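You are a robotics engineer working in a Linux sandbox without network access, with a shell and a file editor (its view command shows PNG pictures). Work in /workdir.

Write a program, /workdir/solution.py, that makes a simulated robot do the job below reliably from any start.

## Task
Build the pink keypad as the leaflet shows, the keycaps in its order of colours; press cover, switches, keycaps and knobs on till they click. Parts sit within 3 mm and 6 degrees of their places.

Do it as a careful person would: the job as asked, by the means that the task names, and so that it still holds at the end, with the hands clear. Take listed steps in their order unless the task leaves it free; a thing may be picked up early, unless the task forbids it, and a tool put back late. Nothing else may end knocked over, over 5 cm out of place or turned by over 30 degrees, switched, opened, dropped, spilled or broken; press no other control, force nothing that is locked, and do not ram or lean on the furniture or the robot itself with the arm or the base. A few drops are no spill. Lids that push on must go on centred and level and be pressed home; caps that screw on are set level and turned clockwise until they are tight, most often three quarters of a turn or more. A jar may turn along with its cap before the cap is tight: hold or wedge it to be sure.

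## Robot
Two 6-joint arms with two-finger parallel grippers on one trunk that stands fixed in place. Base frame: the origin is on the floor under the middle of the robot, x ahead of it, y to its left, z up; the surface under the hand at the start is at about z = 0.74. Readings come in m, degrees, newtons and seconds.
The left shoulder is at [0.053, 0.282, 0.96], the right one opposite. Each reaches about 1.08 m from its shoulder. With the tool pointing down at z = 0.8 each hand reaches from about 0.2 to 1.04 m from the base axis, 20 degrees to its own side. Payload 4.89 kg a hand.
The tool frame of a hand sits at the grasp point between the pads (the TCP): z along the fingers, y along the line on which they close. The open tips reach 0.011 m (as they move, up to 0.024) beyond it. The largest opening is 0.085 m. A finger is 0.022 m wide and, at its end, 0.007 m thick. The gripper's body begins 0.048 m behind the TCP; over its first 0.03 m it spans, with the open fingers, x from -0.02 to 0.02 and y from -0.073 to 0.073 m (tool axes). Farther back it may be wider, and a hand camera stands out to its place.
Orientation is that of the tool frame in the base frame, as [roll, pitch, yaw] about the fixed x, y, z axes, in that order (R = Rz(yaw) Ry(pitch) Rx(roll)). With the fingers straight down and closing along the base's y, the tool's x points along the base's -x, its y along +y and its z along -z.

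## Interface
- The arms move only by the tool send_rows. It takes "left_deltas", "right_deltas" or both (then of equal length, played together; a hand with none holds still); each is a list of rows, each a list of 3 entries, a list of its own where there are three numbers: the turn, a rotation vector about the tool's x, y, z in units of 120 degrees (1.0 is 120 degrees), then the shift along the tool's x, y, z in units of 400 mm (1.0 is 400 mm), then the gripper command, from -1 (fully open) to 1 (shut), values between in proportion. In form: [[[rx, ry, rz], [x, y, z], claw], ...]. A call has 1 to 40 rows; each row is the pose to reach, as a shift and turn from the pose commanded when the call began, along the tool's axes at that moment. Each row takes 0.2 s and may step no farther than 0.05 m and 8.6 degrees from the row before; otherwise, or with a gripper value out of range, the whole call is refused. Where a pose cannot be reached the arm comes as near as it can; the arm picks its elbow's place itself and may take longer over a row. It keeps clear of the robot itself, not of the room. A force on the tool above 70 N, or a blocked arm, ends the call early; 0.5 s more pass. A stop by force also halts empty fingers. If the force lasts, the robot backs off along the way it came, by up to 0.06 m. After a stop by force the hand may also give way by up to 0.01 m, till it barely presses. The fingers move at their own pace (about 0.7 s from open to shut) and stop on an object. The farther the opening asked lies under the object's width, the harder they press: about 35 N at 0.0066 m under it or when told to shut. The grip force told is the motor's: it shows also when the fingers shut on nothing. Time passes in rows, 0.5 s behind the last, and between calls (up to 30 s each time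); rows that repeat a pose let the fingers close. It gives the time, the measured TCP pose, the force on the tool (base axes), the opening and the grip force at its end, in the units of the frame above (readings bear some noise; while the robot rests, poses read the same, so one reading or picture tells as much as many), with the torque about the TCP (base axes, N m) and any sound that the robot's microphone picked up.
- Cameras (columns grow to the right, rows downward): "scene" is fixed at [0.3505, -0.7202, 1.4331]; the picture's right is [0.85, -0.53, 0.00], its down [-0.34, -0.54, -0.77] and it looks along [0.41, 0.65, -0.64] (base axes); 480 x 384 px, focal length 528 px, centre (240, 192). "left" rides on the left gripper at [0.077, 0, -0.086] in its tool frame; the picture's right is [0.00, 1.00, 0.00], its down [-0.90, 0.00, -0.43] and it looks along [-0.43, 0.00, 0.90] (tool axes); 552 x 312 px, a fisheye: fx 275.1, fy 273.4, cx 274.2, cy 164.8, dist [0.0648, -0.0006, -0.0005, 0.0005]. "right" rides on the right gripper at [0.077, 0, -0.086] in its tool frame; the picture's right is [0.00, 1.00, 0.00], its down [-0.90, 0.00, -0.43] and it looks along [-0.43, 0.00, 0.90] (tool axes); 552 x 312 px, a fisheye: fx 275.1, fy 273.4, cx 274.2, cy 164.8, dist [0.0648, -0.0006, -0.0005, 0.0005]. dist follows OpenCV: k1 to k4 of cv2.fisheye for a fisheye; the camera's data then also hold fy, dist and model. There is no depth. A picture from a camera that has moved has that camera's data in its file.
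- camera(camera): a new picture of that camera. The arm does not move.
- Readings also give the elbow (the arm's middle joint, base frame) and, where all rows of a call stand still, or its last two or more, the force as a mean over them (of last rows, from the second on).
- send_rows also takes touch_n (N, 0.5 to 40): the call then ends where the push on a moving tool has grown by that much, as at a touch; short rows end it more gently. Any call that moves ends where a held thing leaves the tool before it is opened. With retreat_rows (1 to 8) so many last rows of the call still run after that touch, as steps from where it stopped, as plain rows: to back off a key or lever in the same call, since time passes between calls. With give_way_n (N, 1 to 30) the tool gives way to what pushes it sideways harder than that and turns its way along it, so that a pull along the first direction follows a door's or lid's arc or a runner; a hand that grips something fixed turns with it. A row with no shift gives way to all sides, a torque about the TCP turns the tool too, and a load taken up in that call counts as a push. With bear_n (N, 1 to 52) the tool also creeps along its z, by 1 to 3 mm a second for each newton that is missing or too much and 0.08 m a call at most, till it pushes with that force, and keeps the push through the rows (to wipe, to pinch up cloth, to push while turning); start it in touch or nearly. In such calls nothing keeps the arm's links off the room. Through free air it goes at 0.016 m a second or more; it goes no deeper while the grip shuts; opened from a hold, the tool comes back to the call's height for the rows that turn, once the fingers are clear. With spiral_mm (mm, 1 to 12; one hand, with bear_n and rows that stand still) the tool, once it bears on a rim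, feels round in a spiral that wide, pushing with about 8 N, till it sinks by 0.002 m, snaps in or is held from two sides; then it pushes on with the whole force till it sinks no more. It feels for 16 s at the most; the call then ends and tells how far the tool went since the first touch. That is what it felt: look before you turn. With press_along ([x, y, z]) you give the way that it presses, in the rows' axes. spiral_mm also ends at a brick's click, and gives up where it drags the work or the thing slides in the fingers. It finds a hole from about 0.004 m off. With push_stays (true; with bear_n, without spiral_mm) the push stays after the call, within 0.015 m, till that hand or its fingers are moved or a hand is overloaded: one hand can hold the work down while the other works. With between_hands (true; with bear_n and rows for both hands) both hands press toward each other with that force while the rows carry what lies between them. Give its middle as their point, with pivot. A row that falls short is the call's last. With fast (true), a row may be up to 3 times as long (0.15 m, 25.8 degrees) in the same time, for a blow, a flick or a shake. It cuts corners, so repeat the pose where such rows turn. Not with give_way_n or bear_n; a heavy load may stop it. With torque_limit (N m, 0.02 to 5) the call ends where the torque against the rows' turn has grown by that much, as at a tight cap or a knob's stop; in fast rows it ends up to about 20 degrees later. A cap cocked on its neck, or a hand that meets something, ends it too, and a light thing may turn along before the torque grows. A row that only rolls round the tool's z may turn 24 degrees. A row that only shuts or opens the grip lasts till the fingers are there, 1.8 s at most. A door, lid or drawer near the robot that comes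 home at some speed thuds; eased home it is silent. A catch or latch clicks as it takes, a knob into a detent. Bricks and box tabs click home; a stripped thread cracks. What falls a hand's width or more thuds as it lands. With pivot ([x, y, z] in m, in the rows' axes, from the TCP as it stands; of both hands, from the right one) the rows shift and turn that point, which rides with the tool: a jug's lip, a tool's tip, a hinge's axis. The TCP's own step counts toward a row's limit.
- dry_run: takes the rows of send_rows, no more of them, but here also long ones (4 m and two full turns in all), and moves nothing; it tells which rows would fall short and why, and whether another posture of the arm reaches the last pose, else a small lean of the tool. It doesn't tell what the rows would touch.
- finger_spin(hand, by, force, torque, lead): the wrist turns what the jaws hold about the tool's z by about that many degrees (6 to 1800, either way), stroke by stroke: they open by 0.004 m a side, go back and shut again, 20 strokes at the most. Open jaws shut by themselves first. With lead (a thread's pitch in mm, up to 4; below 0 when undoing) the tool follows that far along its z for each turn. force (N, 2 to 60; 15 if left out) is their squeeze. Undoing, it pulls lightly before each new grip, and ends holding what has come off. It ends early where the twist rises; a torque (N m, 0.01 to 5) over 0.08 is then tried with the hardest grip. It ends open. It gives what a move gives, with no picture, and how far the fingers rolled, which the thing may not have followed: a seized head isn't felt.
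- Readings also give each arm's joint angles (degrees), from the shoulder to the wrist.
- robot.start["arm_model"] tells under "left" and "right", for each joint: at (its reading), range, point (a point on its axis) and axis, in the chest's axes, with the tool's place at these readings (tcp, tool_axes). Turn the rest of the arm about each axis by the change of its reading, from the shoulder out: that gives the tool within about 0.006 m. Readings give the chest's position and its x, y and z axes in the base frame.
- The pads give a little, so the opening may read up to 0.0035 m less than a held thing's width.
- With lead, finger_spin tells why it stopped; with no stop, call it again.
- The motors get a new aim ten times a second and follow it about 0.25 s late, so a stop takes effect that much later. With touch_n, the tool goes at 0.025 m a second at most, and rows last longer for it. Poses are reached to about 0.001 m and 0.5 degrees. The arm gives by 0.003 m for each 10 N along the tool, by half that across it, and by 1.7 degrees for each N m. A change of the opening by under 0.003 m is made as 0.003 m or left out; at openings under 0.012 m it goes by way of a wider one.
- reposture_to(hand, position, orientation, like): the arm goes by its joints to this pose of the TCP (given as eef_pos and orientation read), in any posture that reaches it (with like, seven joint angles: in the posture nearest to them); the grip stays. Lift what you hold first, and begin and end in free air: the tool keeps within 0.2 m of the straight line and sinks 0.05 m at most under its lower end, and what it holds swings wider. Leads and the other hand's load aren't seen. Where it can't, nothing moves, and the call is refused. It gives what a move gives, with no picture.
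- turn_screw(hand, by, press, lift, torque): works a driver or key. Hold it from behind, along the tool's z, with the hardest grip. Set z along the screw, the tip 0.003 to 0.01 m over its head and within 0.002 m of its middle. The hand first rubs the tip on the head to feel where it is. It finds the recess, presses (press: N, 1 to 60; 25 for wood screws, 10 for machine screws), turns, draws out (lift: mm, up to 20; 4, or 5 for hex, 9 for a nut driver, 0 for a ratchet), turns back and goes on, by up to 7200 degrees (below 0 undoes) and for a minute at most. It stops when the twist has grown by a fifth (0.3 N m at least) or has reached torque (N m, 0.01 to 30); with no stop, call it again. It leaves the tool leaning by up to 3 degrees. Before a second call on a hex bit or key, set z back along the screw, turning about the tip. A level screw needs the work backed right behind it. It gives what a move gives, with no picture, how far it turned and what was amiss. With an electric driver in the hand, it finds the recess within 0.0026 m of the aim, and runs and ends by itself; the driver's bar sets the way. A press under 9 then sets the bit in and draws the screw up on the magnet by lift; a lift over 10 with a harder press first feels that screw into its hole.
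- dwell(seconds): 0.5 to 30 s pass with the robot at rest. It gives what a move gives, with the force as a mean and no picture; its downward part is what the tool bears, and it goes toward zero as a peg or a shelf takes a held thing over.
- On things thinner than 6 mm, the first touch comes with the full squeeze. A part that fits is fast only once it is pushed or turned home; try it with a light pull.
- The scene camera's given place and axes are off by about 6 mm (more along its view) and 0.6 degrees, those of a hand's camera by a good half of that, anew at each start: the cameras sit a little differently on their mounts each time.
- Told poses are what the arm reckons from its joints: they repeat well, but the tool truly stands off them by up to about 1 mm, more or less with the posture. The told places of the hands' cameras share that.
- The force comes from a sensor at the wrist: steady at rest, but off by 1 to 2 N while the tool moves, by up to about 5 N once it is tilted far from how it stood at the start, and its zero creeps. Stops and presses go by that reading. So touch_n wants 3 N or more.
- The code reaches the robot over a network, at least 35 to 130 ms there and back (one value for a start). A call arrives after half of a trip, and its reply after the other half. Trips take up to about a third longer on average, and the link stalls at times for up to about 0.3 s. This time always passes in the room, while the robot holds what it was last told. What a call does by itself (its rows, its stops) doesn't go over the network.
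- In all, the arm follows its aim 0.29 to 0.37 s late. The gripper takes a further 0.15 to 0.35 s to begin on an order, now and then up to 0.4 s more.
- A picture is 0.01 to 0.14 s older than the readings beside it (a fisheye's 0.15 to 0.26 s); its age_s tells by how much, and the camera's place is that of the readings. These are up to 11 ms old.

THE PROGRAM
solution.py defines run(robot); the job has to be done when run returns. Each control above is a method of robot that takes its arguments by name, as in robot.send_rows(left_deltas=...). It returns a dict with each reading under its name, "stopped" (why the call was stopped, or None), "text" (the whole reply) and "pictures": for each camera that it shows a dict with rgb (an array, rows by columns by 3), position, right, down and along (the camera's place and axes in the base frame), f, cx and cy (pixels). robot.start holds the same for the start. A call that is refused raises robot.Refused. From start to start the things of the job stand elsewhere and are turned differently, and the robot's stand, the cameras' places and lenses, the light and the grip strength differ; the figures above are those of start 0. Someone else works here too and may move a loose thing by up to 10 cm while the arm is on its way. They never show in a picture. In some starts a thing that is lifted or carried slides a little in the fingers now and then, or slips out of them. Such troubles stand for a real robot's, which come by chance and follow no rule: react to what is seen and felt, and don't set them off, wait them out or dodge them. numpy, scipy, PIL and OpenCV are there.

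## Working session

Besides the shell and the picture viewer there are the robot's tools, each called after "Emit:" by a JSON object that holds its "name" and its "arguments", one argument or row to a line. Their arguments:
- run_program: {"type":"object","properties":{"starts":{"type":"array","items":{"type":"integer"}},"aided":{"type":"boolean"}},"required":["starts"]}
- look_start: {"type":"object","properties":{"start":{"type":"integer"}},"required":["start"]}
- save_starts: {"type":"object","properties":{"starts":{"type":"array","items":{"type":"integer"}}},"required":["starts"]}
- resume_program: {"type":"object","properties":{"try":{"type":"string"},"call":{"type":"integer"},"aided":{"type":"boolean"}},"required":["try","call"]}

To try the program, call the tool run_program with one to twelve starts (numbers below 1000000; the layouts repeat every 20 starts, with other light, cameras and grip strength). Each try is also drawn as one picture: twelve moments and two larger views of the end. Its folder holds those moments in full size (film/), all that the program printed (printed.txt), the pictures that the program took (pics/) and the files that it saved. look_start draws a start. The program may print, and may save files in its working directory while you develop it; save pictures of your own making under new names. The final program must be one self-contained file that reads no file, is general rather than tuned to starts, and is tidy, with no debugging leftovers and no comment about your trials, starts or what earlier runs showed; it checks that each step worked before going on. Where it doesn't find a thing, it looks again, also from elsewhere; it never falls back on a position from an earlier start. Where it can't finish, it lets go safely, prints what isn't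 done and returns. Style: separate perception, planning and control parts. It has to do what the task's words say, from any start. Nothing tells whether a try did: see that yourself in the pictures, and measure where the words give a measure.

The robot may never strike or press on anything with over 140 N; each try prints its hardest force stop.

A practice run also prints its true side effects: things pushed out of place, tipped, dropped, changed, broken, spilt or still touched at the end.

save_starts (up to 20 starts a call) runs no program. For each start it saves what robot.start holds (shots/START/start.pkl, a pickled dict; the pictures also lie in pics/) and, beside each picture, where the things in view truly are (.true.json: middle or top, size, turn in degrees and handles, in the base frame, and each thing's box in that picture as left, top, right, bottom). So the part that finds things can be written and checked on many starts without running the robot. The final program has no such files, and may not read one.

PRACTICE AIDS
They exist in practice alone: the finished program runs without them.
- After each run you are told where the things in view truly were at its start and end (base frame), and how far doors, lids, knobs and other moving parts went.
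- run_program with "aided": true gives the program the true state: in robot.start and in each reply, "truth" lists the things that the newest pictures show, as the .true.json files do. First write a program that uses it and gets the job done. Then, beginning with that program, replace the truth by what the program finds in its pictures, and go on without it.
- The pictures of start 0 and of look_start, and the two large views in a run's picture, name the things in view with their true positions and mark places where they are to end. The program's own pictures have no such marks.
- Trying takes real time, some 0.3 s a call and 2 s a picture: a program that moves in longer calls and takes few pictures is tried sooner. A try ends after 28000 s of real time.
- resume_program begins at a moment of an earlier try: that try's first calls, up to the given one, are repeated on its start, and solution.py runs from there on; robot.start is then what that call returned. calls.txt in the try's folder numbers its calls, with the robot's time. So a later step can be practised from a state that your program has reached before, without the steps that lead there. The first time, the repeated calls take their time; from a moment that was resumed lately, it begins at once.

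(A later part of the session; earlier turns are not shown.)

```bash
cd /workdir && cat src/10_geometry.py src/20_models.py src/30_view.py src/40_fit.py
```

```text
# ---------------------------------------------------------------------------------------------
# Geometry: millimetres and degrees throughout; a pose is a 4 x 4 matrix
# ---------------------------------------------------------------------------------------------

def pose(position=(0, 0, 0), rotation=np.eye(3)):
    matrix = np.eye(4)
    matrix[:3, :3], matrix[:3, 3] = rotation, position
    return matrix


def shift(x=0.0, y=0.0, z=0.0):
    return pose((x, y, z))


def turn(x=0.0, y=0.0, z=0.0):
    """The pose turned by this rotation vector."""
    return pose(rotation=Rotation.from_rotvec([x, y, z], degrees=True).as_matrix())


def twist(step):
    return shift(*step[:3]) @ turn(*step[3:])


def flat(x, y, z, yaw):
    return shift(x, y, z) @ turn(z=yaw)


def apply(frame, points):
    return np.asarray(points, float) @ frame[:3, :3].T + frame[:3, 3]


def apply_each(frames, points):
    """The points in each of these frames, indexed by frame and then by point."""
    return points @ frames[:, :3, :3].transpose(0, 2, 1) + frames[:, None, :3, 3]


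def place(frame):
    return frame[:3, 3]


def rotation_vector(frame):
    return Rotation.from_matrix(frame[:3, :3]).as_rotvec(degrees=True)


def yaw_of(frame):
    return np.degrees(np.arctan2(frame[1, 0], frame[0, 0]))


def tilt_of(frame):
    """The angle between the frame's z and straight up."""
    return np.degrees(np.arccos(np.clip(frame[2, 2], -1, 1)))


def wrap(angle, period=360.0):
    return (angle + period / 2) % period - period / 2


def apart(a, b):
    """Level distance between two poses."""
    return np.hypot(*(a[:2, 3] - b[:2, 3]))


def alike(a, b):
    """Whether two poses of the tool close its fingers along about the same line."""
    return abs(wrap(yaw_of(a) - yaw_of(b), 180)) < 25


def box_corners(x, y, z):
    return np.array(list(itertools.product(x, y, z)), float)


# ---------------------------------------------------------------------------------------------
# The kit: each part's frame lies in the middle of its foot, with x along its length
# ---------------------------------------------------------------------------------------------
# An edge model has a row for each sample: the point, the level direction out of the material,
# and the height of the wall that hangs from the edge (below 0) or stands on it (above 0).
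# Samples with the wall OUTLINE count only where they lie on the model's outline.
OUTLINE = 99.0


def oblong(half_x, half_y, z, wall=0.0, corner=1.5, spacing=3.0):
    rows = []
    for sign in (-1, 1):
        for x in np.linspace(-1, 1, max(3, int(2 * half_x / spacing))) * (half_x - corner):
            rows.append((x, sign * half_y, z, 0, sign, 0, wall))
        for y in np.linspace(-1, 1, max(3, int(2 * half_y / spacing))) * (half_y - corner):
            rows.append((sign * half_x, y, z, sign, 0, 0, wall))
    return np.array(rows, float)


def circle(radius, z, wall=0.0, count=32):
    angles = np.arange(count) * 2 * np.pi / count
    return np.array([(radius * c, radius * s, z, c, s, 0, wall)
                     for c, s in zip(np.cos(angles), np.sin(angles))])


def drum(radius, height):
    return np.vstack([circle(radius, z, count=16)[:, :3] for z in (0, height)])


def hollow(edges):
    return edges * [1, 1, 1, -1, -1, -1, 1]


def moved(edges, frame):
    return np.column_stack([apply(frame, edges[:, :3]), edges[:, 3:6] @ frame[:3, :3].T, edges[:, 6]])


KEY_PLACES = (-55, -33, -11, 11, 33, 55)
KNOB_PLACES = (-83, 83)
COLOURS = ('white', 'yellow', 'teal', 'purple', 'red', 'green')
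TAB = np.array([(x, y, 7) for x in range(-83, -67, 3) for y in (-28.5, -29.5)])
SOCKET = np.array([(x, y, 3) for x in range(-4, 5, 2) for y in (15, 18)])

CASE_SHELL = np.vstack([oblong(104, 26, 11.8, -9.6, 8, 5), oblong(104, 26, 2.2, 9.6, 8, 5)])
CASE_INSIDE = np.vstack(
    [hollow(oblong(98.8, 21, 13.7, -8.9, 6, 5)), hollow(oblong(98.8, 21, 4.8, 8.9, 6, 5))]
    + [moved(circle(3.45, 16.2, count=12), shift(x, y)) for x in (-66, 66) for y in (-13, 13)])
BATTERY_EDGES = np.vstack([oblong(27.8, 9, 10.5, -10.5, 2, 2), oblong(27.8, 9, 0, 10.5, 2, 2)]
                          + [[(x, y, 10.5, 1, 0, 0, 0)] for x in (-8.65, 8.65) for y in range(-7, 8, 2)])
BOARD_EDGES = np.vstack(
    [oblong(96, 20, 1.5, -1.5, 4, 4), moved(oblong(6, 3.5, 0, -2.2), shift(0, 16.5, 3.7))]
    + [moved(oblong(6, 6, 6.7, -5.2), shift(x)) for x in KNOB_PLACES]
    + [moved(circle(1.87, 1.5, count=8), shift(x, 13)) for x in (-66, 66)])
COVER_RIM = oblong(104, 26, 11, -11, 8, 4)
KEY_HOLE = hollow(oblong(6.9, 6.9, 11, -1.5, 2, 2.5))
KNOB_HOLE = hollow(oblong(6.7, 6.7, 11, -1.5, 2, 2.5))
COVER_EDGES = np.vstack([COVER_RIM] + [moved(KEY_HOLE, shift(x)) for x in KEY_PLACES]
                        + [moved(KNOB_HOLE, shift(x)) for x in KNOB_PLACES])
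STEM = circle(2.65, 15.3, -3.8, 16)
SWITCH_STEPS = ((6.7, 0), (7.8, 4.8), (7.8, 6), (7.2, 11.5))
SWITCH_EDGES = np.vstack([oblong(half, half, z, OUTLINE, 1, 1.5) for half, z in SWITCH_STEPS] + [STEM])
SEATED_SWITCH = np.vstack([oblong(7.8, 7.8, 4.8, 6.7), oblong(7.2, 7.2, 11.5, -6.7), STEM])
KEYCAP_EDGES = np.vstack([circle(9, 10, -10, 40), circle(9, 0, 10, 40)])
KNOB_EDGES = circle(9.4, 15, count=40)


# A part's signs tell it in a chart of colour labels. Each names some labels, a patch of the part's
# frame, and the shares of that patch with these labels that speak against it and for it.
UNSEEN, TABLE, WHITE, DARK, RED, PURPLE, BLUE, TEAL, GREEN, YELLOW, OTHER = range(11)
SOLID = tuple(range(WHITE, OTHER + 1))
PALE = (WHITE, RED)
LABEL_OF = dict(zip(COLOURS, (WHITE, YELLOW, TEAL, PURPLE, RED, GREEN)))


def patch(half_x, half_y, at=(0,)):
    return lambda x, y: np.any([(abs(x - middle) < half_x) & (abs(y) < half_y) for middle in at], axis=0)


def border(half_x, half_y):
    return lambda x, y: patch(half_x + 6, half_y + 6)(x, y) & ~patch(half_x, half_y)(x, y)


def ring(inner, outer):
    return lambda x, y: (inner <= np.hypot(x, y)) & (np.hypot(x, y) < outer)


@dataclass(frozen=True, eq=False)
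class Part:
    name: str
    edges: np.ndarray
    signs: tuple
    size: tuple                 # half length, half width, height
    period: float               # it looks the same again after this turn; 0 if it is round
    face: float = 9.0           # height of most of what shows from above
    hull: np.ndarray = None     # for a small part: the corners of its body,
    labels: tuple = ()          # its colours,
    rests: tuple = ()           # the tilts about its x at which it can come to rest,
    mark: tuple = ()            # and its mark: height, the way it faces, the least cosine at which it shows

    @property
    def long(self):
        return self.size[0] > 50

    @property
    def middle(self):
        return np.array([0, 0, self.size[2] / 2])

    def centred(self, where):
        """The frame in the middle of the part, if it has this pose."""
        return where @ shift(*self.middle)

    @property
    def corners(self):
        return box_corners((-self.size[0], self.size[0]), (-self.size[1], self.size[1]), (0, self.size[2]))

    @property
    def body(self):
        """Points that bound the part closely, with the stem of a switch."""
        return self.corners if self.long else np.vstack([self.hull, drum(2.6, self.size[2])])


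ALONE = ((TABLE,), ring(14, 19), 0.1, 1)
HOLES = patch(4.5, 4.5, KEY_PLACES + KNOB_PLACES)

CASE = Part('case', np.vstack([CASE_SHELL, CASE_INSIDE]), size=(104, 26, 14), period=180,
            signs=((PALE, patch(102, 24), 0.4, 1), ((RED,), patch(102, 24), 0, 0.5), (PALE, HOLES, 0.4, 0.9),
                   (PALE, border(105, 28), 0.8, 0)))
FILLED_CASE_SIGNS = ((SOLID, patch(102, 24), 0.6, 1), (PALE, border(97, 19), 0.2, 0.7),
                     (SOLID, border(108, 34), 0.8, 0))
BATTERY = Part('battery', BATTERY_EDGES, size=(27.8, 9, 10.5), period=180,
               signs=(((YELLOW,), patch(7, 7), 0, 0.7), ((WHITE, DARK), patch(8, 8, (-19, 19)), 0.2, 1),
                      ((WHITE, DARK, YELLOW), border(29, 11), 0.8, 0)),
               hull=box_corners((-27.8, 27.8), (-9, 9), (0, 10.5)), labels=(WHITE, DARK, YELLOW),
               rests=(0, 90, 180), mark=(10.5, 1, 0.3))
BOARD = Part('board', BOARD_EDGES, size=(96, 20, 20), period=180, face=4,
             signs=(((BLUE,), patch(95, 19), 0.1, 0.8), (SOLID, patch(95, 19), 0.5, 1),
                    ((BLUE,), border(98, 22), 0.5, 0)))
COVER = Part('cover', COVER_EDGES, size=(104, 26, 11), period=180,
             signs=((PALE, patch(102, 24), 0.2, 0.85), ((WHITE,), patch(102, 24), 0, 0.3), (PALE, HOLES, 0.9, 0),
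                    (PALE, border(105, 28), 0.8, 0)))
SWITCH = Part('switch', SWITCH_EDGES, size=(7.8, 7.8, 15.3), period=90,
              signs=((SOLID, ring(0, 7.5), 0.4, 1), ((RED,), ring(0, 8), 0, 0.1), ((RED,), ring(0, 8), 0.85, 0.55),
                     ((WHITE, DARK, RED), ring(0, 7.5), 0.4, 0.8), ALONE),
              hull=np.vstack([box_corners((-half, half), (-half, half), (z,)) for half, z in SWITCH_STEPS]),
              labels=(DARK,), rests=(0, 76, 99, 136, 180), mark=(14.2, 1, -0.3))
KEYCAPS = {colour: Part(colour + ' keycap', KEYCAP_EDGES, size=(9, 9, 10), period=0,
                        signs=(((LABEL_OF[colour],), ring(0, 8), 0.3, 1), ALONE),
                        hull=drum(9, 10), labels=(LABEL_OF[colour],), rests=(0, 90, 180), mark=(0, -1, 0.3))
           for colour in COLOURS}
KNOB = Part('knob', KNOB_EDGES, size=(10, 10, 15), period=0, face=14,
            signs=(((WHITE, DARK), ring(0, 8), 0.3, 1), ((RED,), ring(0, 8), 0.08, 0.02), ALONE),
            hull=drum(9.8, 15), labels=(WHITE, DARK), rests=(0, 90, 180), mark=(0, -1, 0.3))

RIVALS = {KNOB: KEYCAPS['white'], KEYCAPS['white']: KNOB}

# ---------------------------------------------------------------------------------------------
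# Perception: pictures
# ---------------------------------------------------------------------------------------------

CAMERA_DRAWN = shift(76.8, 0, -85.8) @ turn(y=-25.46) @ turn(z=90)

HUES = ((-25, RED), (35, PURPLE), (85, BLUE), (150, TEAL), (200, GREEN), (257, YELLOW), (297, OTHER))
GREY_FROM_TABLE = np.array([0.22, 0.12])


def fingertip(opening):
    """How far the fingertips reach beyond the TCP at this opening."""
    return np.sqrt(57 ** 2 - (opening / 2 - 6) ** 2) - 32.8


def finger_blocks(opening):
    """Corners of the blocks that make up the fingers, in the tool frame."""
    inner, tip = opening / 2, fingertip(opening) - 2.4
    blocks = [box_corners((-11, 11), (inner, inner + 7), (tip - 40, tip)),
              box_corners((-7, 7), (inner + 6, inner + 13), (tip - 45, tip - 8)),
              np.vstack([box_corners((-18, 18), (inner, inner + 17), (tip - 38,)),
                         box_corners((-15, 15), (inner + 37,), (tip - 50,)),
                         box_corners((-18, 18), (inner, inner + 45), (tip - 75,))])]
    return blocks + [block * [1, -1, 1] for block in blocks]


@dataclass
class Mount:
    """Where a hand's camera sits on its tool, and how many pixels off that may be."""
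    camera: np.ndarray = field(default_factory=CAMERA_DRAWN.copy)
    doubt: int = 16


class View:
    """A fisheye picture with the tool's pose, the opening and the corners of what the hand holds."""

    def __init__(self, picture, tool, opening, mount, load=None):
        self.rgb, self.tool, self.opening, self.mount, self.load = picture['rgb'], tool, opening, mount, load
        self.focal = np.array([picture['f'], picture['fy']])
        self.middle = np.array([picture['cx'], picture['cy']])
        self.lens = np.r_[np.asarray(picture['dist'])[::-1], 1]

    @property
    def camera(self):
        return self.tool @ self.mount.camera

    def project(self, points, camera=None):
        local = apply(inv(self.camera if camera is None else camera), points)
        radius = norm(local[..., :2], axis=-1) + 1e-9
        angle = np.arctan2(radius, local[..., 2])
        stretch = angle * np.polyval(self.lens, angle ** 2) / radius
        return self.middle + self.focal * local[..., :2] * stretch[..., None]

    def mask(self, blocks):
        """The pixels that these convex blocks cover."""
        mask = np.zeros(self.rgb.shape[:2], np.uint8)
        for block in blocks:
            cv2.fillConvexPoly(mask, cv2.convexHull(self.project(block).round().astype(np.int32)), 1)
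        return mask

    def clear(self, with_load=True):
        """The pixels that neither the fingers nor, if so asked, their load hide."""
        blocks = finger_blocks(self.opening) + ([self.load] if with_load and self.load is not None else [])
        hidden = self.mask([apply(self.tool, block) for block in blocks])
        return 1 - cv2.dilate(hidden, np.ones((2 * self.mount.doubt + 1,) * 2, np.uint8))

    @staticmethod
    def sample(image, pixels, method=cv2.INTER_NEAREST, border=cv2.BORDER_CONSTANT):
        grid = pixels.astype(np.float32).reshape(len(pixels), -1, 2)
        values = cv2.remap(image, grid, None, method, borderMode=border)
        return values.reshape(pixels.shape[:-1] + image.shape[2:])

    @cached_property
    def smooth(self):
        return cv2.GaussianBlur(self.rgb.astype(np.float32), (0, 0), 0.6)

    @cached_property
    def tones(self):
        """Red and blue against green, counted from grey, and the brightness against the table's."""
        level = np.log(cv2.GaussianBlur(self.smooth, (0, 0), 0.6) + 8)
        tones = level - level[..., 1:2] * np.float32([1, 0, 1])
        tones = tones[..., [0, 2, 1]]
        some = tones[:200:4, ::4].reshape(-1, 3)
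        greenish = some[(some[:, 0] + some[:, 1] < -0.25) & (some[:, 0] < -0.08)]
        table = np.median(greenish if len(greenish) else some, axis=0)
        return (tones - table - np.r_[GREY_FROM_TABLE, 0]).astype(np.float32)

    @cached_property
    def labels(self):
        red, blue, light = np.moveaxis(self.tones, -1, 0)
        hue = (np.degrees(np.arctan2(blue, red)) - HUES[0][0]) % 360 + HUES[0][0]
        labels = np.array([label for _, label in HUES], np.uint8)[np.digitize(hue, [h for h, _ in HUES]) - 1]
        grey = np.hypot(red, blue) < 0.14
        labels[grey] = np.where(light[grey] > -0.12, WHITE, DARK)
        labels[np.hypot(red + GREY_FROM_TABLE[0], blue + GREY_FROM_TABLE[1]) < 0.115] = TABLE
        return labels

    def chart(self, points, slant=58, hiding=()):
        """The labels at these points; unseen where hidden or more than slant degrees from below the camera."""
        labels = self.sample(self.labels * self.clear() * (1 - self.mask(hiding)), self.project(points))
        sight = points - place(self.camera)
        return labels * (-sight[..., 2] > norm(sight, axis=-1) * np.cos(np.radians(slant)))


def grid(xs, ys, z):
    """Level points, indexed by x and then by y."""
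    return np.stack(np.meshgrid(xs, ys, [z], indexing='ij'), -1)[:, :, 0].astype(float)


# ---------------------------------------------------------------------------------------------
# Perception: fitting edge models
# ---------------------------------------------------------------------------------------------

PROFILE_STEP = 0.25


@dataclass
class Fit:
    pose: np.ndarray
    quality: float = 0.0
    points: np.ndarray = field(default_factory=lambda: np.zeros((0, 3)))


def visible_edges(view, edges, frame, clear):
    """The samples that show as a clean edge: their points, pixels and normals in the picture."""
    points, outward = apply(frame, edges[:, :3]), edges[:, 3:6] @ frame[:3, :3].T
    wall, up = edges[:, 6], frame[:3, 2]
    pixels = view.project(points)
    along = view.project(points + 0.1 * np.cross(up, outward)) - pixels
    normals = along[:, ::-1] * [1, -1] / (norm(along, axis=1, keepdims=True) + 1e-9)
    band = abs(((view.project(points + wall[:, None] * up) - pixels) * normals).sum(1))
    facing = ((place(view.camera) - points) * outward).sum(1) > 0
    clean = facing & (band > 2.5) | (wall <= 0) & (~facing | (band < 1.0))
    outline = wall == OUTLINE
    if outline.any():
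        hull = cv2.convexHull(pixels[outline].astype(np.float32))
        clean[outline] = [cv2.pointPolygonTest(hull, tuple(pixel), True) < 0.1 for pixel in pixels[outline]]
    inside = ((pixels > 3) & (pixels < np.array(clear.shape[::-1]) - 4)).all(1)
    use = clean & inside & (view.sample(clear, pixels) > 0)
    return edges[use, :3], pixels[use], normals[use]


def edge_profiles(view, pixels, normals, reach):
    """The contrast across each sample, from -reach to reach pixels along its normal."""
    offsets = np.arange(-reach - 0.5, reach + 0.51, PROFILE_STEP)
    lines = pixels[:, None] + offsets[:, None] * normals[:, None]
    aside = normals[:, None, ::-1] * [1, -1]
    colour = sum(view.sample(view.smooth, lines + k * aside, cv2.INTER_CUBIC, cv2.BORDER_REPLICATE)
                 for k in (-1, 0, 1)) / 3
    return norm(colour[:, 4:] - colour[:, :-4], axis=2), colour[:, 2:-2].mean(2)


def measure_edges(views, clears, edges, frame, reach):
    """For all views together: the points, their contrast and brightness profiles, and how far
    each point shifts along its normal for each of the pose's six steps."""
    found = []
    for view, clear in zip(views, clears):
        points, pixels, normals = visible_edges(view, edges, frame, clear)
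        if len(points):
            slopes = [((view.project(apply(frame @ twist(step), points)) - pixels) * normals).sum(1) / 0.1
                      for step in 0.1 * np.eye(6)]
            found.append((points, *edge_profiles(view, pixels, normals, reach), np.transpose(slopes)))
    return [np.concatenate(column) for column in zip(*found)]


def best_step(contrast, brightness, slopes, spread):
    """The step within the spread that lays the most samples on edges, by a narrowing random search."""
    relative = contrast / (brightness + 40)
    evidence = (relative / (relative + 0.08)).astype(np.float32)
    first = np.arange(len(evidence)) * evidence.shape[1]
    random = np.random.default_rng(0)
    steps = random.uniform(-1, 1, (3000, 6)) * spread
    for blur, scatter in ((6, 0.25), (4, 0.12), (3, 0.06), (2, 0.03), (1, 0.0)):
        table = cv2.GaussianBlur(evidence, (0, 1), blur, sigmaY=0.1).ravel()
        index = steps @ slopes.T / PROFILE_STEP + evidence.shape[1] / 2
        scores = table[first + index.clip(0, evidence.shape[1] - 1).astype(int)].sum(1)
        best = steps[np.argsort(-scores)[:40]]
        children = best.repeat(25, 0) + random.normal(size=(1000, 6)) * spread * scatter
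        steps = np.vstack([best, children.clip(-spread, spread)])
    return steps[0]


def fit_edges(views, edges, guess, spread, doubt, hiding=(), held=False):
    """Fit a model to the views. Its pose is sought within spread of the guess and then polished,
    with doubt as the guess's standard error; both are three shifts and three turns in the part's
    frame. Blocks in hiding stand in front of the model."""
    spread, doubt = np.array(spread, float), np.array(doubt, float)
    clears = [view.clear(not held) * (1 - view.mask(hiding)) for view in views]
    step = np.zeros(6)
    for share in (1.0, 0.3):
        probe = measure_edges(views, clears, edges, guess @ twist(step), 1)
        if not probe:
            return Fit(guess)
        reach = int(min(50, (abs(probe[3]) @ spread).max() * share + 3))
        step += best_step(*measure_edges(views, clears, edges, guess @ twist(step), reach)[1:], spread * share)
    for reach in (2.0, 1.5, 1.5):
        found = measure_edges(views, clears, edges, guess @ twist(step), reach)
        if not found or len(found[0]) < 12:
            return Fit(guess)
        points, contrast, brightness, slopes = found
        rows, peak = np.arange(len(points)), contrast[:, 1:-1].argmax(1) + 1
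        before, top, after = (contrast[rows, peak + k] for k in (-1, 0, 1))
        between = (0.5 * (before - after) / (before - 2 * top + after - 1e-6)).clip(-1, 1)
        offsets = (peak + between) * PROFILE_STEP - reach
        strong = (top >= np.maximum(before, after)) & (top > 0.035 * (brightness[rows, peak] + 40))
        change = np.zeros(6)
        for _ in range(5):
            weights = strong / (0.35 ** 2 + (offsets - slopes @ change) ** 2)
            change = np.linalg.solve(slopes.T * weights @ slopes + np.diag(doubt ** -2.0),
                                     slopes.T * weights @ offsets - step / doubt ** 2)
        step += change
    matched = strong & (abs(offsets - slopes @ change) < 0.8)
    return Fit(guess @ twist(step), matched.mean(), points[matched])
```

```bash
cd /workdir && cat src/50_find.py src/52_fallen.py src/55_leaflet.py
```

```text
# ---------------------------------------------------------------------------------------------
# Perception: finding things
# ---------------------------------------------------------------------------------------------

WORK_AREA = ((240, 1120), (-660, 480))
WEAKEST_SIGHTING = 0.2


@cache
def kernel_of(region, reach, cell, yaw):
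    steps = np.arange(-int(reach / cell), int(reach / cell) + 1) * cell
    local = apply(turn(z=-yaw), grid(steps, steps, 0))
    kernel = region(local[..., 0], local[..., 1]).astype(np.float32)
    return kernel / kernel.sum()


def sightings(view, part, table):
    """Where the view seems to show the part lying on the table: (score, pose), best first."""
    cell = 4.0 if part.long else 2.0 if part.period == 180 else 1.5
    points = grid(*(np.arange(low, high, 10) for low, high in WORK_AREA), table + part.face)
    shown = points[view.chart(points) != UNSEEN]
    if not len(shown):
        return []
    xs, ys = (np.arange(low - 10, high + 10, cell) for low, high in zip(shown.min(0)[:2], shown.max(0)))
    points = grid(xs, ys, table + part.face)
    labels = view.chart(points)
    masks = [np.isin(labels, sign[0]).astype(np.float32) for sign in part.signs]
    reach = max(19, np.hypot(part.size[0] + 8, part.size[1] + 8))
    best, best_yaw = np.zeros(labels.shape, np.float32), np.zeros(labels.shape)
    for yaw in np.arange(0, 180, 5 if part.long else 12) if part.period == 180 else (0,):
        score = np.ones_like(best)
        for mask, (_, region, against, towards) in zip(masks, part.signs):
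            share = cv2.filter2D(mask, -1, kernel_of(region, reach, cell, yaw), borderType=cv2.BORDER_CONSTANT)
            score *= ((share - against) / (towards - against)).clip(0, 1)
            if score.max() < WEAKEST_SIGHTING:
                break
        score = cv2.GaussianBlur(score, (0, 0), 0.6)
        best_yaw[score > best] = yaw
        best = np.maximum(best, score)
    sight = points - place(view.camera)
    best *= (-sight[..., 2] / norm(sight, axis=-1)) ** 0.2
    found = []
    while best.max() > WEAKEST_SIGHTING and len(found) < 12:
        i, j = np.unravel_index(best.argmax(), best.shape)
        found.append((float(best[i, j]), flat(xs[i], ys[j], table, best_yaw[i, j])))
        cv2.circle(best, (int(j), int(i)), int((part.size[0] + 6) / cell), 0, -1)
    return found


def distinct(found, distance):
    """Of these (score, pose), those with no better one within the distance, best first."""
    kept = []
    for score, where in sorted(found, key=lambda pair: -pair[0]):
        if all(apart(where, other) > distance for _, other in kept):
            kept.append((score, where))
    return kept


def candidates(views, part, table):
    """The sightings of all views, merged: (score, pose), best first."""
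    return distinct([pair for view in views for pair in sightings(view, part, table)], part.size[0] + 6)


def fit_lying(views, part, guess, slack=4.0):
    """Fit a part that lies flat near the guess; one whose signs show no turn is tried at several."""
    swing = {0: 0, 90: 12, 180: 4 if part.long else 10}[part.period]
    fits = [fit_edges(views, part.edges, guess @ turn(z=yaw), (slack, slack, 0, 0, 0, swing),
                      (9, 9, 0.5, 0.2, 0.2, 20 if swing else 0.01))
            for yaw in ((0, 22.5, 45, 67.5) if part.period == 90 else (0,))]
    return max(fits, key=lambda fit: fit.quality)


def best_views(views, where):
    """The four nearest views, those that show this pose before the others."""
    def remoteness(view):
        shown = view.sample(view.clear(), view.project(place(where)[None]))[0]
        return apart(view.camera, where) + 500 * (not shown)

    return sorted(views, key=remoteness)[:4]


def fit_resting(views, part, guess, thorough):
    """Fit a long part that lies flat on the table or, if thorough, may rest on other things.
    A fit that is out by whole key places looks fair too, so those shifts are tried as well."""
    def fit_at(where):
        return fit_edges(views, part.edges, where, (10, 8, 8, 7, 4, 4), (20, 20, 20, 20, 20, 20))

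    views, fits = best_views(views, guess), []
    ways = itertools.product((0, 20, -20), (2, 17), (0, 5, -5, 12, -12), (0, 11, -11, 25, -25))
    for along, height, pitch, roll in ways if thorough else [next(ways)]:
        rise = np.sin(np.radians([abs(pitch), abs(roll)])) @ part.size[:2]
        fits.append(fit_at(guess @ shift(along, 0, height + rise) @ turn(roll, pitch)))
        best = max(fits, key=lambda fit: fit.quality)
        if best.quality > 0.9 - 0.003 * len(fits):
            break
    if thorough:
        shifted = [fit_at(best.pose @ shift(22 * places)) for places in (-3, -2, -1, 1, 2, 3)]
        best = max([best, *shifted], key=lambda fit: fit.quality)
    turned = part is BOARD and mark_contrast(views, best.pose, SOCKET) < 0
    return refit(views, part, best.pose @ turn(z=180 * turned))


def mark_contrast(views, frame, mark):
    """How much brighter the mark's points are than their like after a half turn of the frame."""
    means = []
    for points in (apply(frame, mark), apply(frame @ turn(z=180), mark)):
        pixels = [view.project(points) for view in views]
        seen = np.concatenate([view.sample(view.tones, where)[view.sample(view.clear(), where) > 0, 2]
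                               for view, where in zip(views, pixels)])
        means.append(seen.mean() if len(seen) else 0.0)
    return means[0] - means[1]


def refit(views, part, guess):
    """Fit a part whose pose is known to a few millimetres; only a long one may have left the level."""
    if part.long:
        return fit_edges(views, part.edges, guess, (4, 4, 3, 3, 1.5, 2), (9, 9, 3, 3, 3, 9))
    swing = 4 if part.period else 0
    return fit_edges(views, part.edges, guess, (3, 3, 0, 0, 0, swing), (9, 9, 0.2, 0.2, 0.2, 5 * swing + 0.01))


def close_estimate(view, part, guess, table):
    """The pose of the part in a view from close above the guess, or None."""
    if part.long:
        fit = refit([view], part, guess)
        return fit.pose if fit.quality > 0.5 else None
    near = [where for _, where in sightings(view, part, table) if apart(where, guess) < 15]
    if not near:
        return None
    fit = fit_lying([view], part, near[0])
    least = max(0.65, fit_lying([view], RIVALS[part], near[0]).quality) if part in RIVALS else 0.4
    return flat(*place(fit.pose), yaw_of(fit.pose)) if fit.quality >= least else None


def fit_laid(views, part, seat):
    """Fit a part that was laid into its seat. Also returns how far its worst corner is from there."""
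    fit = fit_edges(views, part.edges, seat, (5, 5, 4, 6, 3, 4), (9, 9, 3, 3, 3, 9))
    corners = part.corners * (1, 1, 0)
    return fit, norm(apply(fit.pose, corners) - apply(seat, corners), axis=1).max()


def shows(views, part, where):
    """Whether a round part shows at this pose, by its outline and its colour."""
    top = apply(where, grid(range(-4, 5, 2), range(-4, 5, 2), part.size[2]))
    coloured = max(np.isin(view.chart(top), part.signs[0][0]).mean() for view in views)
    fit = refit(views, part, where)
    return coloured > 0.5 and fit.quality > 0.3 and apart(fit.pose, where) < 2.5


def fit_held(view, part, held):
    """Fit the part in the fingers; the pose is in the tool's frame."""
    spread, doubt = (((3, 3, 3, 3, 3, 3), (3, 3, 3, 3, 3, 3)) if part.long
                     else ((3, 1, 0, 0, 0, 0), (3, 0.5, 0.1, 0.1, 0.1, 0.1)))
    fit = fit_edges([view], part.edges, view.tool @ held, spread, doubt, held=True)
    return replace(fit, pose=inv(view.tool) @ fit.pose)


def calibrate(views, part, guess):
    """Find the camera's place on the tool from views of one part, and return the part's pose.
    None if the views disagree."""
    mount, where = views[0].mount, guess

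    def misses(x, pairs):
        camera, frame = CAMERA_DRAWN @ twist(x[:6]), guess @ twist(x[6:])
        return [view.project(apply(frame, fit.points), view.tool @ camera) - pixels for view, fit, pixels in pairs]

    x = np.zeros(12)
    for slack in (11, 4, 2):
        fits = [fit_edges([view], part.edges, where, slack * np.array([1, 1, 0.7, 0, 0, 0.4]), (9, 9, 9, 1, 1, 9))
                for view in views]
        pairs = [(view, fit, view.project(apply(fit.pose, fit.points)))
                 for view, fit in zip(views, fits) if fit.quality > 0.4 and len(fit.points) > 40]
        if len(pairs) < 4:
            return None
        x = least_squares(lambda x: np.r_[np.vstack(misses(x, pairs)).ravel(), x[:6] / (4, 4, 4, 0.5, 0.5, 0.5)],
                          x, loss='cauchy', f_scale=slack / 3).x
        mount.camera, where = CAMERA_DRAWN @ twist(x[:6]), guess @ twist(x[6:])
    agreeing = sum(np.median(norm(miss, axis=1)) < 1.5 for miss in misses(x, pairs))
    if agreeing < 0.75 * len(views):
        mount.camera = CAMERA_DRAWN.copy()
        return None
    mount.doubt = 2
    return where



# ---------------------------------------------------------------------------------------------
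# Perception: small parts that have fallen and may lie any way up
# ---------------------------------------------------------------------------------------------

BEARINGS = circle(1, 0, count=16)[:, :2]
MARK_POINTS = np.vstack([(0, 0, 0), circle(1.2, 0, count=4)[:, :3], circle(6, 0, count=7)[:, :3]])
BLOB, BLOB_HALO = ring(0, 5), ring(14, 19)
# For each round of the search: the gap for the score, the share of the scatter, how many poses are kept.
FALLEN_SEARCH = ((0.3, 1, 300), (0.25, 0.6, 150), (0.2, 0.4, 100), (0.15, 0.25, 50), (0.12, 0.12, 30), (0.12, 0, 1))


class Clues:
    """What one view says about a small part's pose: by its outline, its colour and its mark,
    which is the switch's red stem, the battery's yellow band or the dark hole in a foot."""

    def __init__(self, view, part):
        def share(labels):
            return cv2.GaussianBlur(np.isin(view.labels, labels).astype(np.float32), (0, 0), 1)

        self.view, self.part, self.tint = view, part, share(RED if part is SWITCH else YELLOW)
        self.image = np.dstack([np.log(view.smooth + 25), share(part.labels) * view.clear()])

    def outline(self, frames):
        """Points on the outline of the part at each of these poses, their weights and the outline's middle."""
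        hull = apply_each(frames, self.part.hull)
        if self.part is KNOB:   # its lower half mirrors the table
            highest = np.take_along_axis(hull, hull[..., 2:].argmax(1)[:, None], 1)
            hull = np.where(hull[..., 2:] > hull[..., 2:].mean(1, keepdims=True) - 2, hull, highest)
        pixels = self.view.project(hull)
        corners = np.take_along_axis(pixels, (pixels @ BEARINGS.T).argmax(1)[..., None], 1)
        sides = np.roll(corners, -1, 1) - corners
        points = np.hstack([corners + share * sides for share in (0.17, 0.5, 0.83)])
        weights = np.tile(norm(sides, axis=2), 3)
        return points, weights / weights.sum(1, keepdims=True), corners.mean(1, keepdims=True)

    def mark(self, frames):
        """Above 0 where the mark shows as it should, below 0 where it is missing, 0 where it faces away."""
        height, facing, steepest = self.part.mark
        points = apply_each(frames, MARK_POINTS + (0, 0, height))
        sight = place(self.view.camera) - points[:, 0]
        shown = facing * (sight * frames[:, :3, 2]).sum(1) / norm(sight, axis=1) > steepest
        pixels = self.view.project(points)
        if self.part in (SWITCH, BATTERY):
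            return shown * (View.sample(self.tint, pixels[:, 0], cv2.INTER_LINEAR) - 0.35)
        light = View.sample(self.view.tones, pixels, cv2.INTER_LINEAR)[..., 2]
        return shown * (((np.median(light[:, 5:], axis=1) - light[:, :5].min(1)) / 0.3).clip(0, 1) - 0.35)

    def score(self, frames, gap):
        """How well each pose's outline parts the part's colour, gap inside it, from something else gap outside."""
        points, weights, middle = self.outline(frames)
        core, inside, outside = (View.sample(self.image, middle + scale * (points - middle), cv2.INTER_LINEAR)
                                 for scale in (0.5, 1 - gap, 1 + gap))
        contrast = norm((inside - outside)[..., :3], axis=2)
        edge = contrast / (contrast + 0.15) * (0.4 + 0.6 * inside[..., 3]) * (1 - 0.4 * outside[..., 3])
        score = (edge * weights).sum(1) * (0.3 + 0.7 * (core[..., 3] * weights).sum(1))
        return score * (1 + 0.4 * self.mark(frames))


def resting(part, states):
    """Poses for rows of: x and y of the part's middle, the height of its lowest point, yaw, tilt and spin."""
    rotations = Rotation.from_euler('ZXZ', states[:, 3:], degrees=True).as_matrix()
    frames = np.tile(np.eye(4), (len(states), 1, 1))
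    frames[:, :3, :3] = rotations
    frames[:, :2, 3] = states[:, :2] - rotations[:, :2] @ part.middle
    frames[:, 2, 3] = states[:, 2] - (rotations[:, 2] @ part.body.T).min(1)
    return frames


def fit_fallen(views, part, spots, loose=False, others=(), upright=True):
    """The best pose of a part that rests near one of these spots, in one of its usual ways or, if loose,
    anyhow. It is not sought at the points in others, and counts as upright only if its edges show just so."""
    rests = part.rests if upright else part.rests[1:]
    clues = [Clues(view, part) for view in views]

    def score(frames):
        free = (norm(apply_each(frames, [part.middle]) - np.reshape(others, (-1, 3)), axis=2) > 12.5).all(1)
        return free * np.mean([clue.score(frames, gap) for clue in clues], axis=0)

    random = np.random.default_rng(0)
    count = max(6000, 24 * len(spots))
    states = np.column_stack([spots[np.arange(count) % len(spots)], random.uniform(0, 360, count),
                              random.choice(rests, count), np.zeros(count)])
    scatter = np.array([3, 3, 3 * loose, 25, 20 * loose, 20 * loose])
    for gap, share, kept in FALLEN_SEARCH:
        scores = np.concatenate([score(batch) for batch in np.array_split(resting(part, states), count // 2000)])
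        best = states[np.argsort(-scores)[:kept]]
        children = best.repeat(10, 0) + random.normal(size=(10 * kept, 6)) * scatter * share
        children[::5, 4] = random.choice(rests, 2 * kept)
        children[1::5, 3] += 180
        states = np.vstack([best, children])
    where = resting(part, best)[0]
    if not loose and tilt_of(where) < 1 and fit_lying(views, part, where).quality < (0.75 if part is KNOB else 0.5):
        return fit_fallen(views, part, spots, loose, others, upright=False)
    return Fit(where, scores.max())


def label_share(views, points, labels, hiding=(), veto=True):
    """For each point, about the share of the views that show one of the labels; NaN if none
    shows the point and, with veto, 0 if one shows the bare table."""
    charts = np.array([view.chart(points, hiding=hiding) for view in views])
    shown = (charts != UNSEEN).sum(0)
    share = np.isin(charts, labels).sum(0) / (shown + 0.5) * ((charts != TABLE).all(0) | (not veto))
    return np.where(shown, share, np.nan)


@dataclass
class Past:
    """The first views of the table, and the (part, pose) of all that was taken from it since."""
    views: list
    emptied: list = field(default_factory=list)

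    def share(self, points, labels, veto=True):
        """The share of those views that show one of the labels at each point, on something that is still there."""
        share = np.nan_to_num(label_share(self.views, points, labels, veto=veto), nan=1)
        for gone, where in self.emptied:
            share[(abs(apply(inv(where), points)[..., :2]) < np.add(gone.size[:2], 8)).all(-1)] = 0
        return share

    def explains(self, part, where):
        """Whether what looks like the part at this pose was there all along."""
        return self.share(apply(where, part.middle).reshape(1, 1, 3), part.labels, veto=False).item() > 0.5


def strays(views, past, part, terrain, keypad):
    """Where a small part's colour shows anew, likeliest first. The part may lie on the table, on a flat
    thing or, if it isn't grey, beside the mat; the keypad, given as its corners, is left out."""
    cell, found = 2, []
    for floor in (terrain.table, terrain.table + 11):
        points = grid(*(np.arange(low, high, cell) for low, high in WORK_AREA), floor + 6)
        old = cv2.dilate(past.share(points, part.labels), np.ones((3, 3)))
        new = np.nan_to_num(label_share(views, points, part.labels, [keypad]) - 2 * old).clip(0)
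        core, halo = (cv2.filter2D(new, -1, kernel_of(region, 20, cell, 0)) for region in (BLOB, BLOB_HALO))
        score = core - halo
        peaks = (score > 0.2) & (score == cv2.dilate(score, np.ones((13, 13))))
        found += [(value, shift(x, y, floor)) for value, (x, y, _) in zip(score[peaks], points[peaks])]
    beyond = 0 if {WHITE, DARK} & set(part.labels) else 250
    places = [where for _, where in distinct(found, part.size[0] + 6)
              if terrain.holds(where, beyond) and not past.explains(part, where)]
    return sorted(places, key=lambda where: not terrain.holds(where))


# ---------------------------------------------------------------------------------------------
# Perception: the leaflet
# ---------------------------------------------------------------------------------------------

def colour_dots(view):
    """The small, strongly coloured spots on paper: their pixels and their colours."""
    vivid = (norm(view.tones[..., :2], axis=2) > 0.3) & (view.clear() > 0)
    paper = cv2.blur((view.labels == WHITE).astype(np.float32), (41, 41)) > 0.2
    pixels, colours = [], []
    for colour in COLOURS[1:]:
        mask = (vivid & paper & (view.labels == LABEL_OF[colour])).astype(np.uint8)
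        _, _, stats, middles = cv2.connectedComponentsWithStats(cv2.erode(mask, np.ones((2, 2), np.uint8)))
        dots = middles[1:][(stats[1:, 4] >= 5) & (stats[1:, 2:4].max(1) < 25)] - 0.5
        pixels += list(dots)
        colours += [colour] * len(dots)
    return np.array(pixels), colours


def keycap_rows(view):
    """Every way to read a row of dots as six keycaps: the colours, the first one's pixel, the pitch."""
    pixels, colours = colour_dots(view)
    for first, last in itertools.permutations(pixels, 2):
        for before, gaps in ((0, 5), (0, 4), (1, 4)):
            pitch = (last - first) / gaps
            slots = first + (np.arange(6)[:, None] - before) * pitch
            distances = norm(slots[:, None] - pixels, axis=2)
            row = tuple(colours[d.argmin()] if d.min() < 0.3 * norm(pitch) else 'white' for d in distances)
            if 6 < norm(pitch) < 30 and len(set(row)) == 6:
                yield row, slots[0], pitch


def read_order(views):
    """The keycaps' colours from the end with the black tab on; None if the views leave it in doubt."""
    votes = Counter()
    for view in views:
        light = (view.smooth.max(2) + 1) * view.clear()
        for row, first, pitch in keycap_rows(view):
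            spots = grid(-0.93 + np.array([-1.3, -0.2, 0.2, 1.3]), np.linspace(0.8, 1.5, 8), 0)[..., :2]
            seen = view.sample(light, first + spots @ [pitch, pitch[::-1] * [-1, 1]])
            if seen.all():
                votes[row] += max(0, 0.7 - (seen[1:3].max(0) / seen[[0, 3]].min(0)).min())
    (row, best), (_, second) = (votes.most_common(2) + [(None, 0)] * 2)[:2]
    return row if best > 0.25 + 3 * second else None


class Terrain:
    """How much room there is on the table, and where the leaflets stand, which lean back from their feet."""
    CELL = 5
    SLOPE = 2.3

    def __init__(self, views, table):
        self.table = table
        xs, self.ys = (np.arange(low, high, self.CELL) for low, high in WORK_AREA)
        self.points = grid(xs, self.ys, table)
        bare = np.any([view.chart(self.points, slant=68) == TABLE for view in views], axis=0)
        _, regions = cv2.connectedComponents(np.uint8(bare), connectivity=4)
        bare = regions == np.bincount(regions[bare]).argmax()
        block = np.ones((150 // self.CELL + 1, 70 // self.CELL + 1), np.uint8)
        standing = (cv2.morphologyEx(np.uint8(~bare), cv2.MORPH_OPEN, block) > 0) & (bare.cumsum(0) > 20)
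        standing[-1] = True
        self.feet = xs[standing.argmax(0)]
        self.outline = cv2.convexHull(np.float32(self.points[bare][:, :2]))
        self.free = bare
        for view in views:
            self.note(view)

    def note(self, view):
        self.free &= view.chart(self.points, slant=42) <= TABLE

    @property
    def room(self):
        return self.CELL * cv2.distanceTransform(np.uint8(self.free), cv2.DIST_L2, 5)

    def room_at(self, points):
        return View.sample(self.room, (points - self.points[0, 0])[:, 1::-1] / self.CELL)

    def foot(self, y, width):
        """The nearest x at which something tall stands within width of these y."""
        return np.interp(y, self.ys, minimum_filter1d(self.feet, 2 * width // self.CELL + 1))

    def holds(self, where, beyond=0):
        """Whether this pose lies over the table's mat, or at most so far beyond it, and clear of the leaflets."""
        x, y, _ = place(where)
        return cv2.pointPolygonTest(self.outline, (x, y), True) > -beyond and x < self.foot(y, 5) + 10

    def intrusion(self, points):
        """How far these points reach into a margin along the wall behind the mat or round the leaflets."""
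        x, y, z = np.reshape(points, (-1, 3)).T
        reach = np.where(z < self.table + 300, x + 12 - (z - self.table) / self.SLOPE, 0)
        depths = [min(most, (reach - self.foot(y, width)).max()) for width, most in ((0, np.inf), (5, 10), (10, 5))]
        return max(0.0, x.max() + 20 - self.outline[..., 0].max(), *depths)


def taken(views, points):
    """For each point, whether none of the views looks through it onto the bare table."""
    points = np.reshape(points, (1, -1, 3))
    return ~np.any([view.chart(points, slant=75) == TABLE for view in views], axis=0)[0]
```

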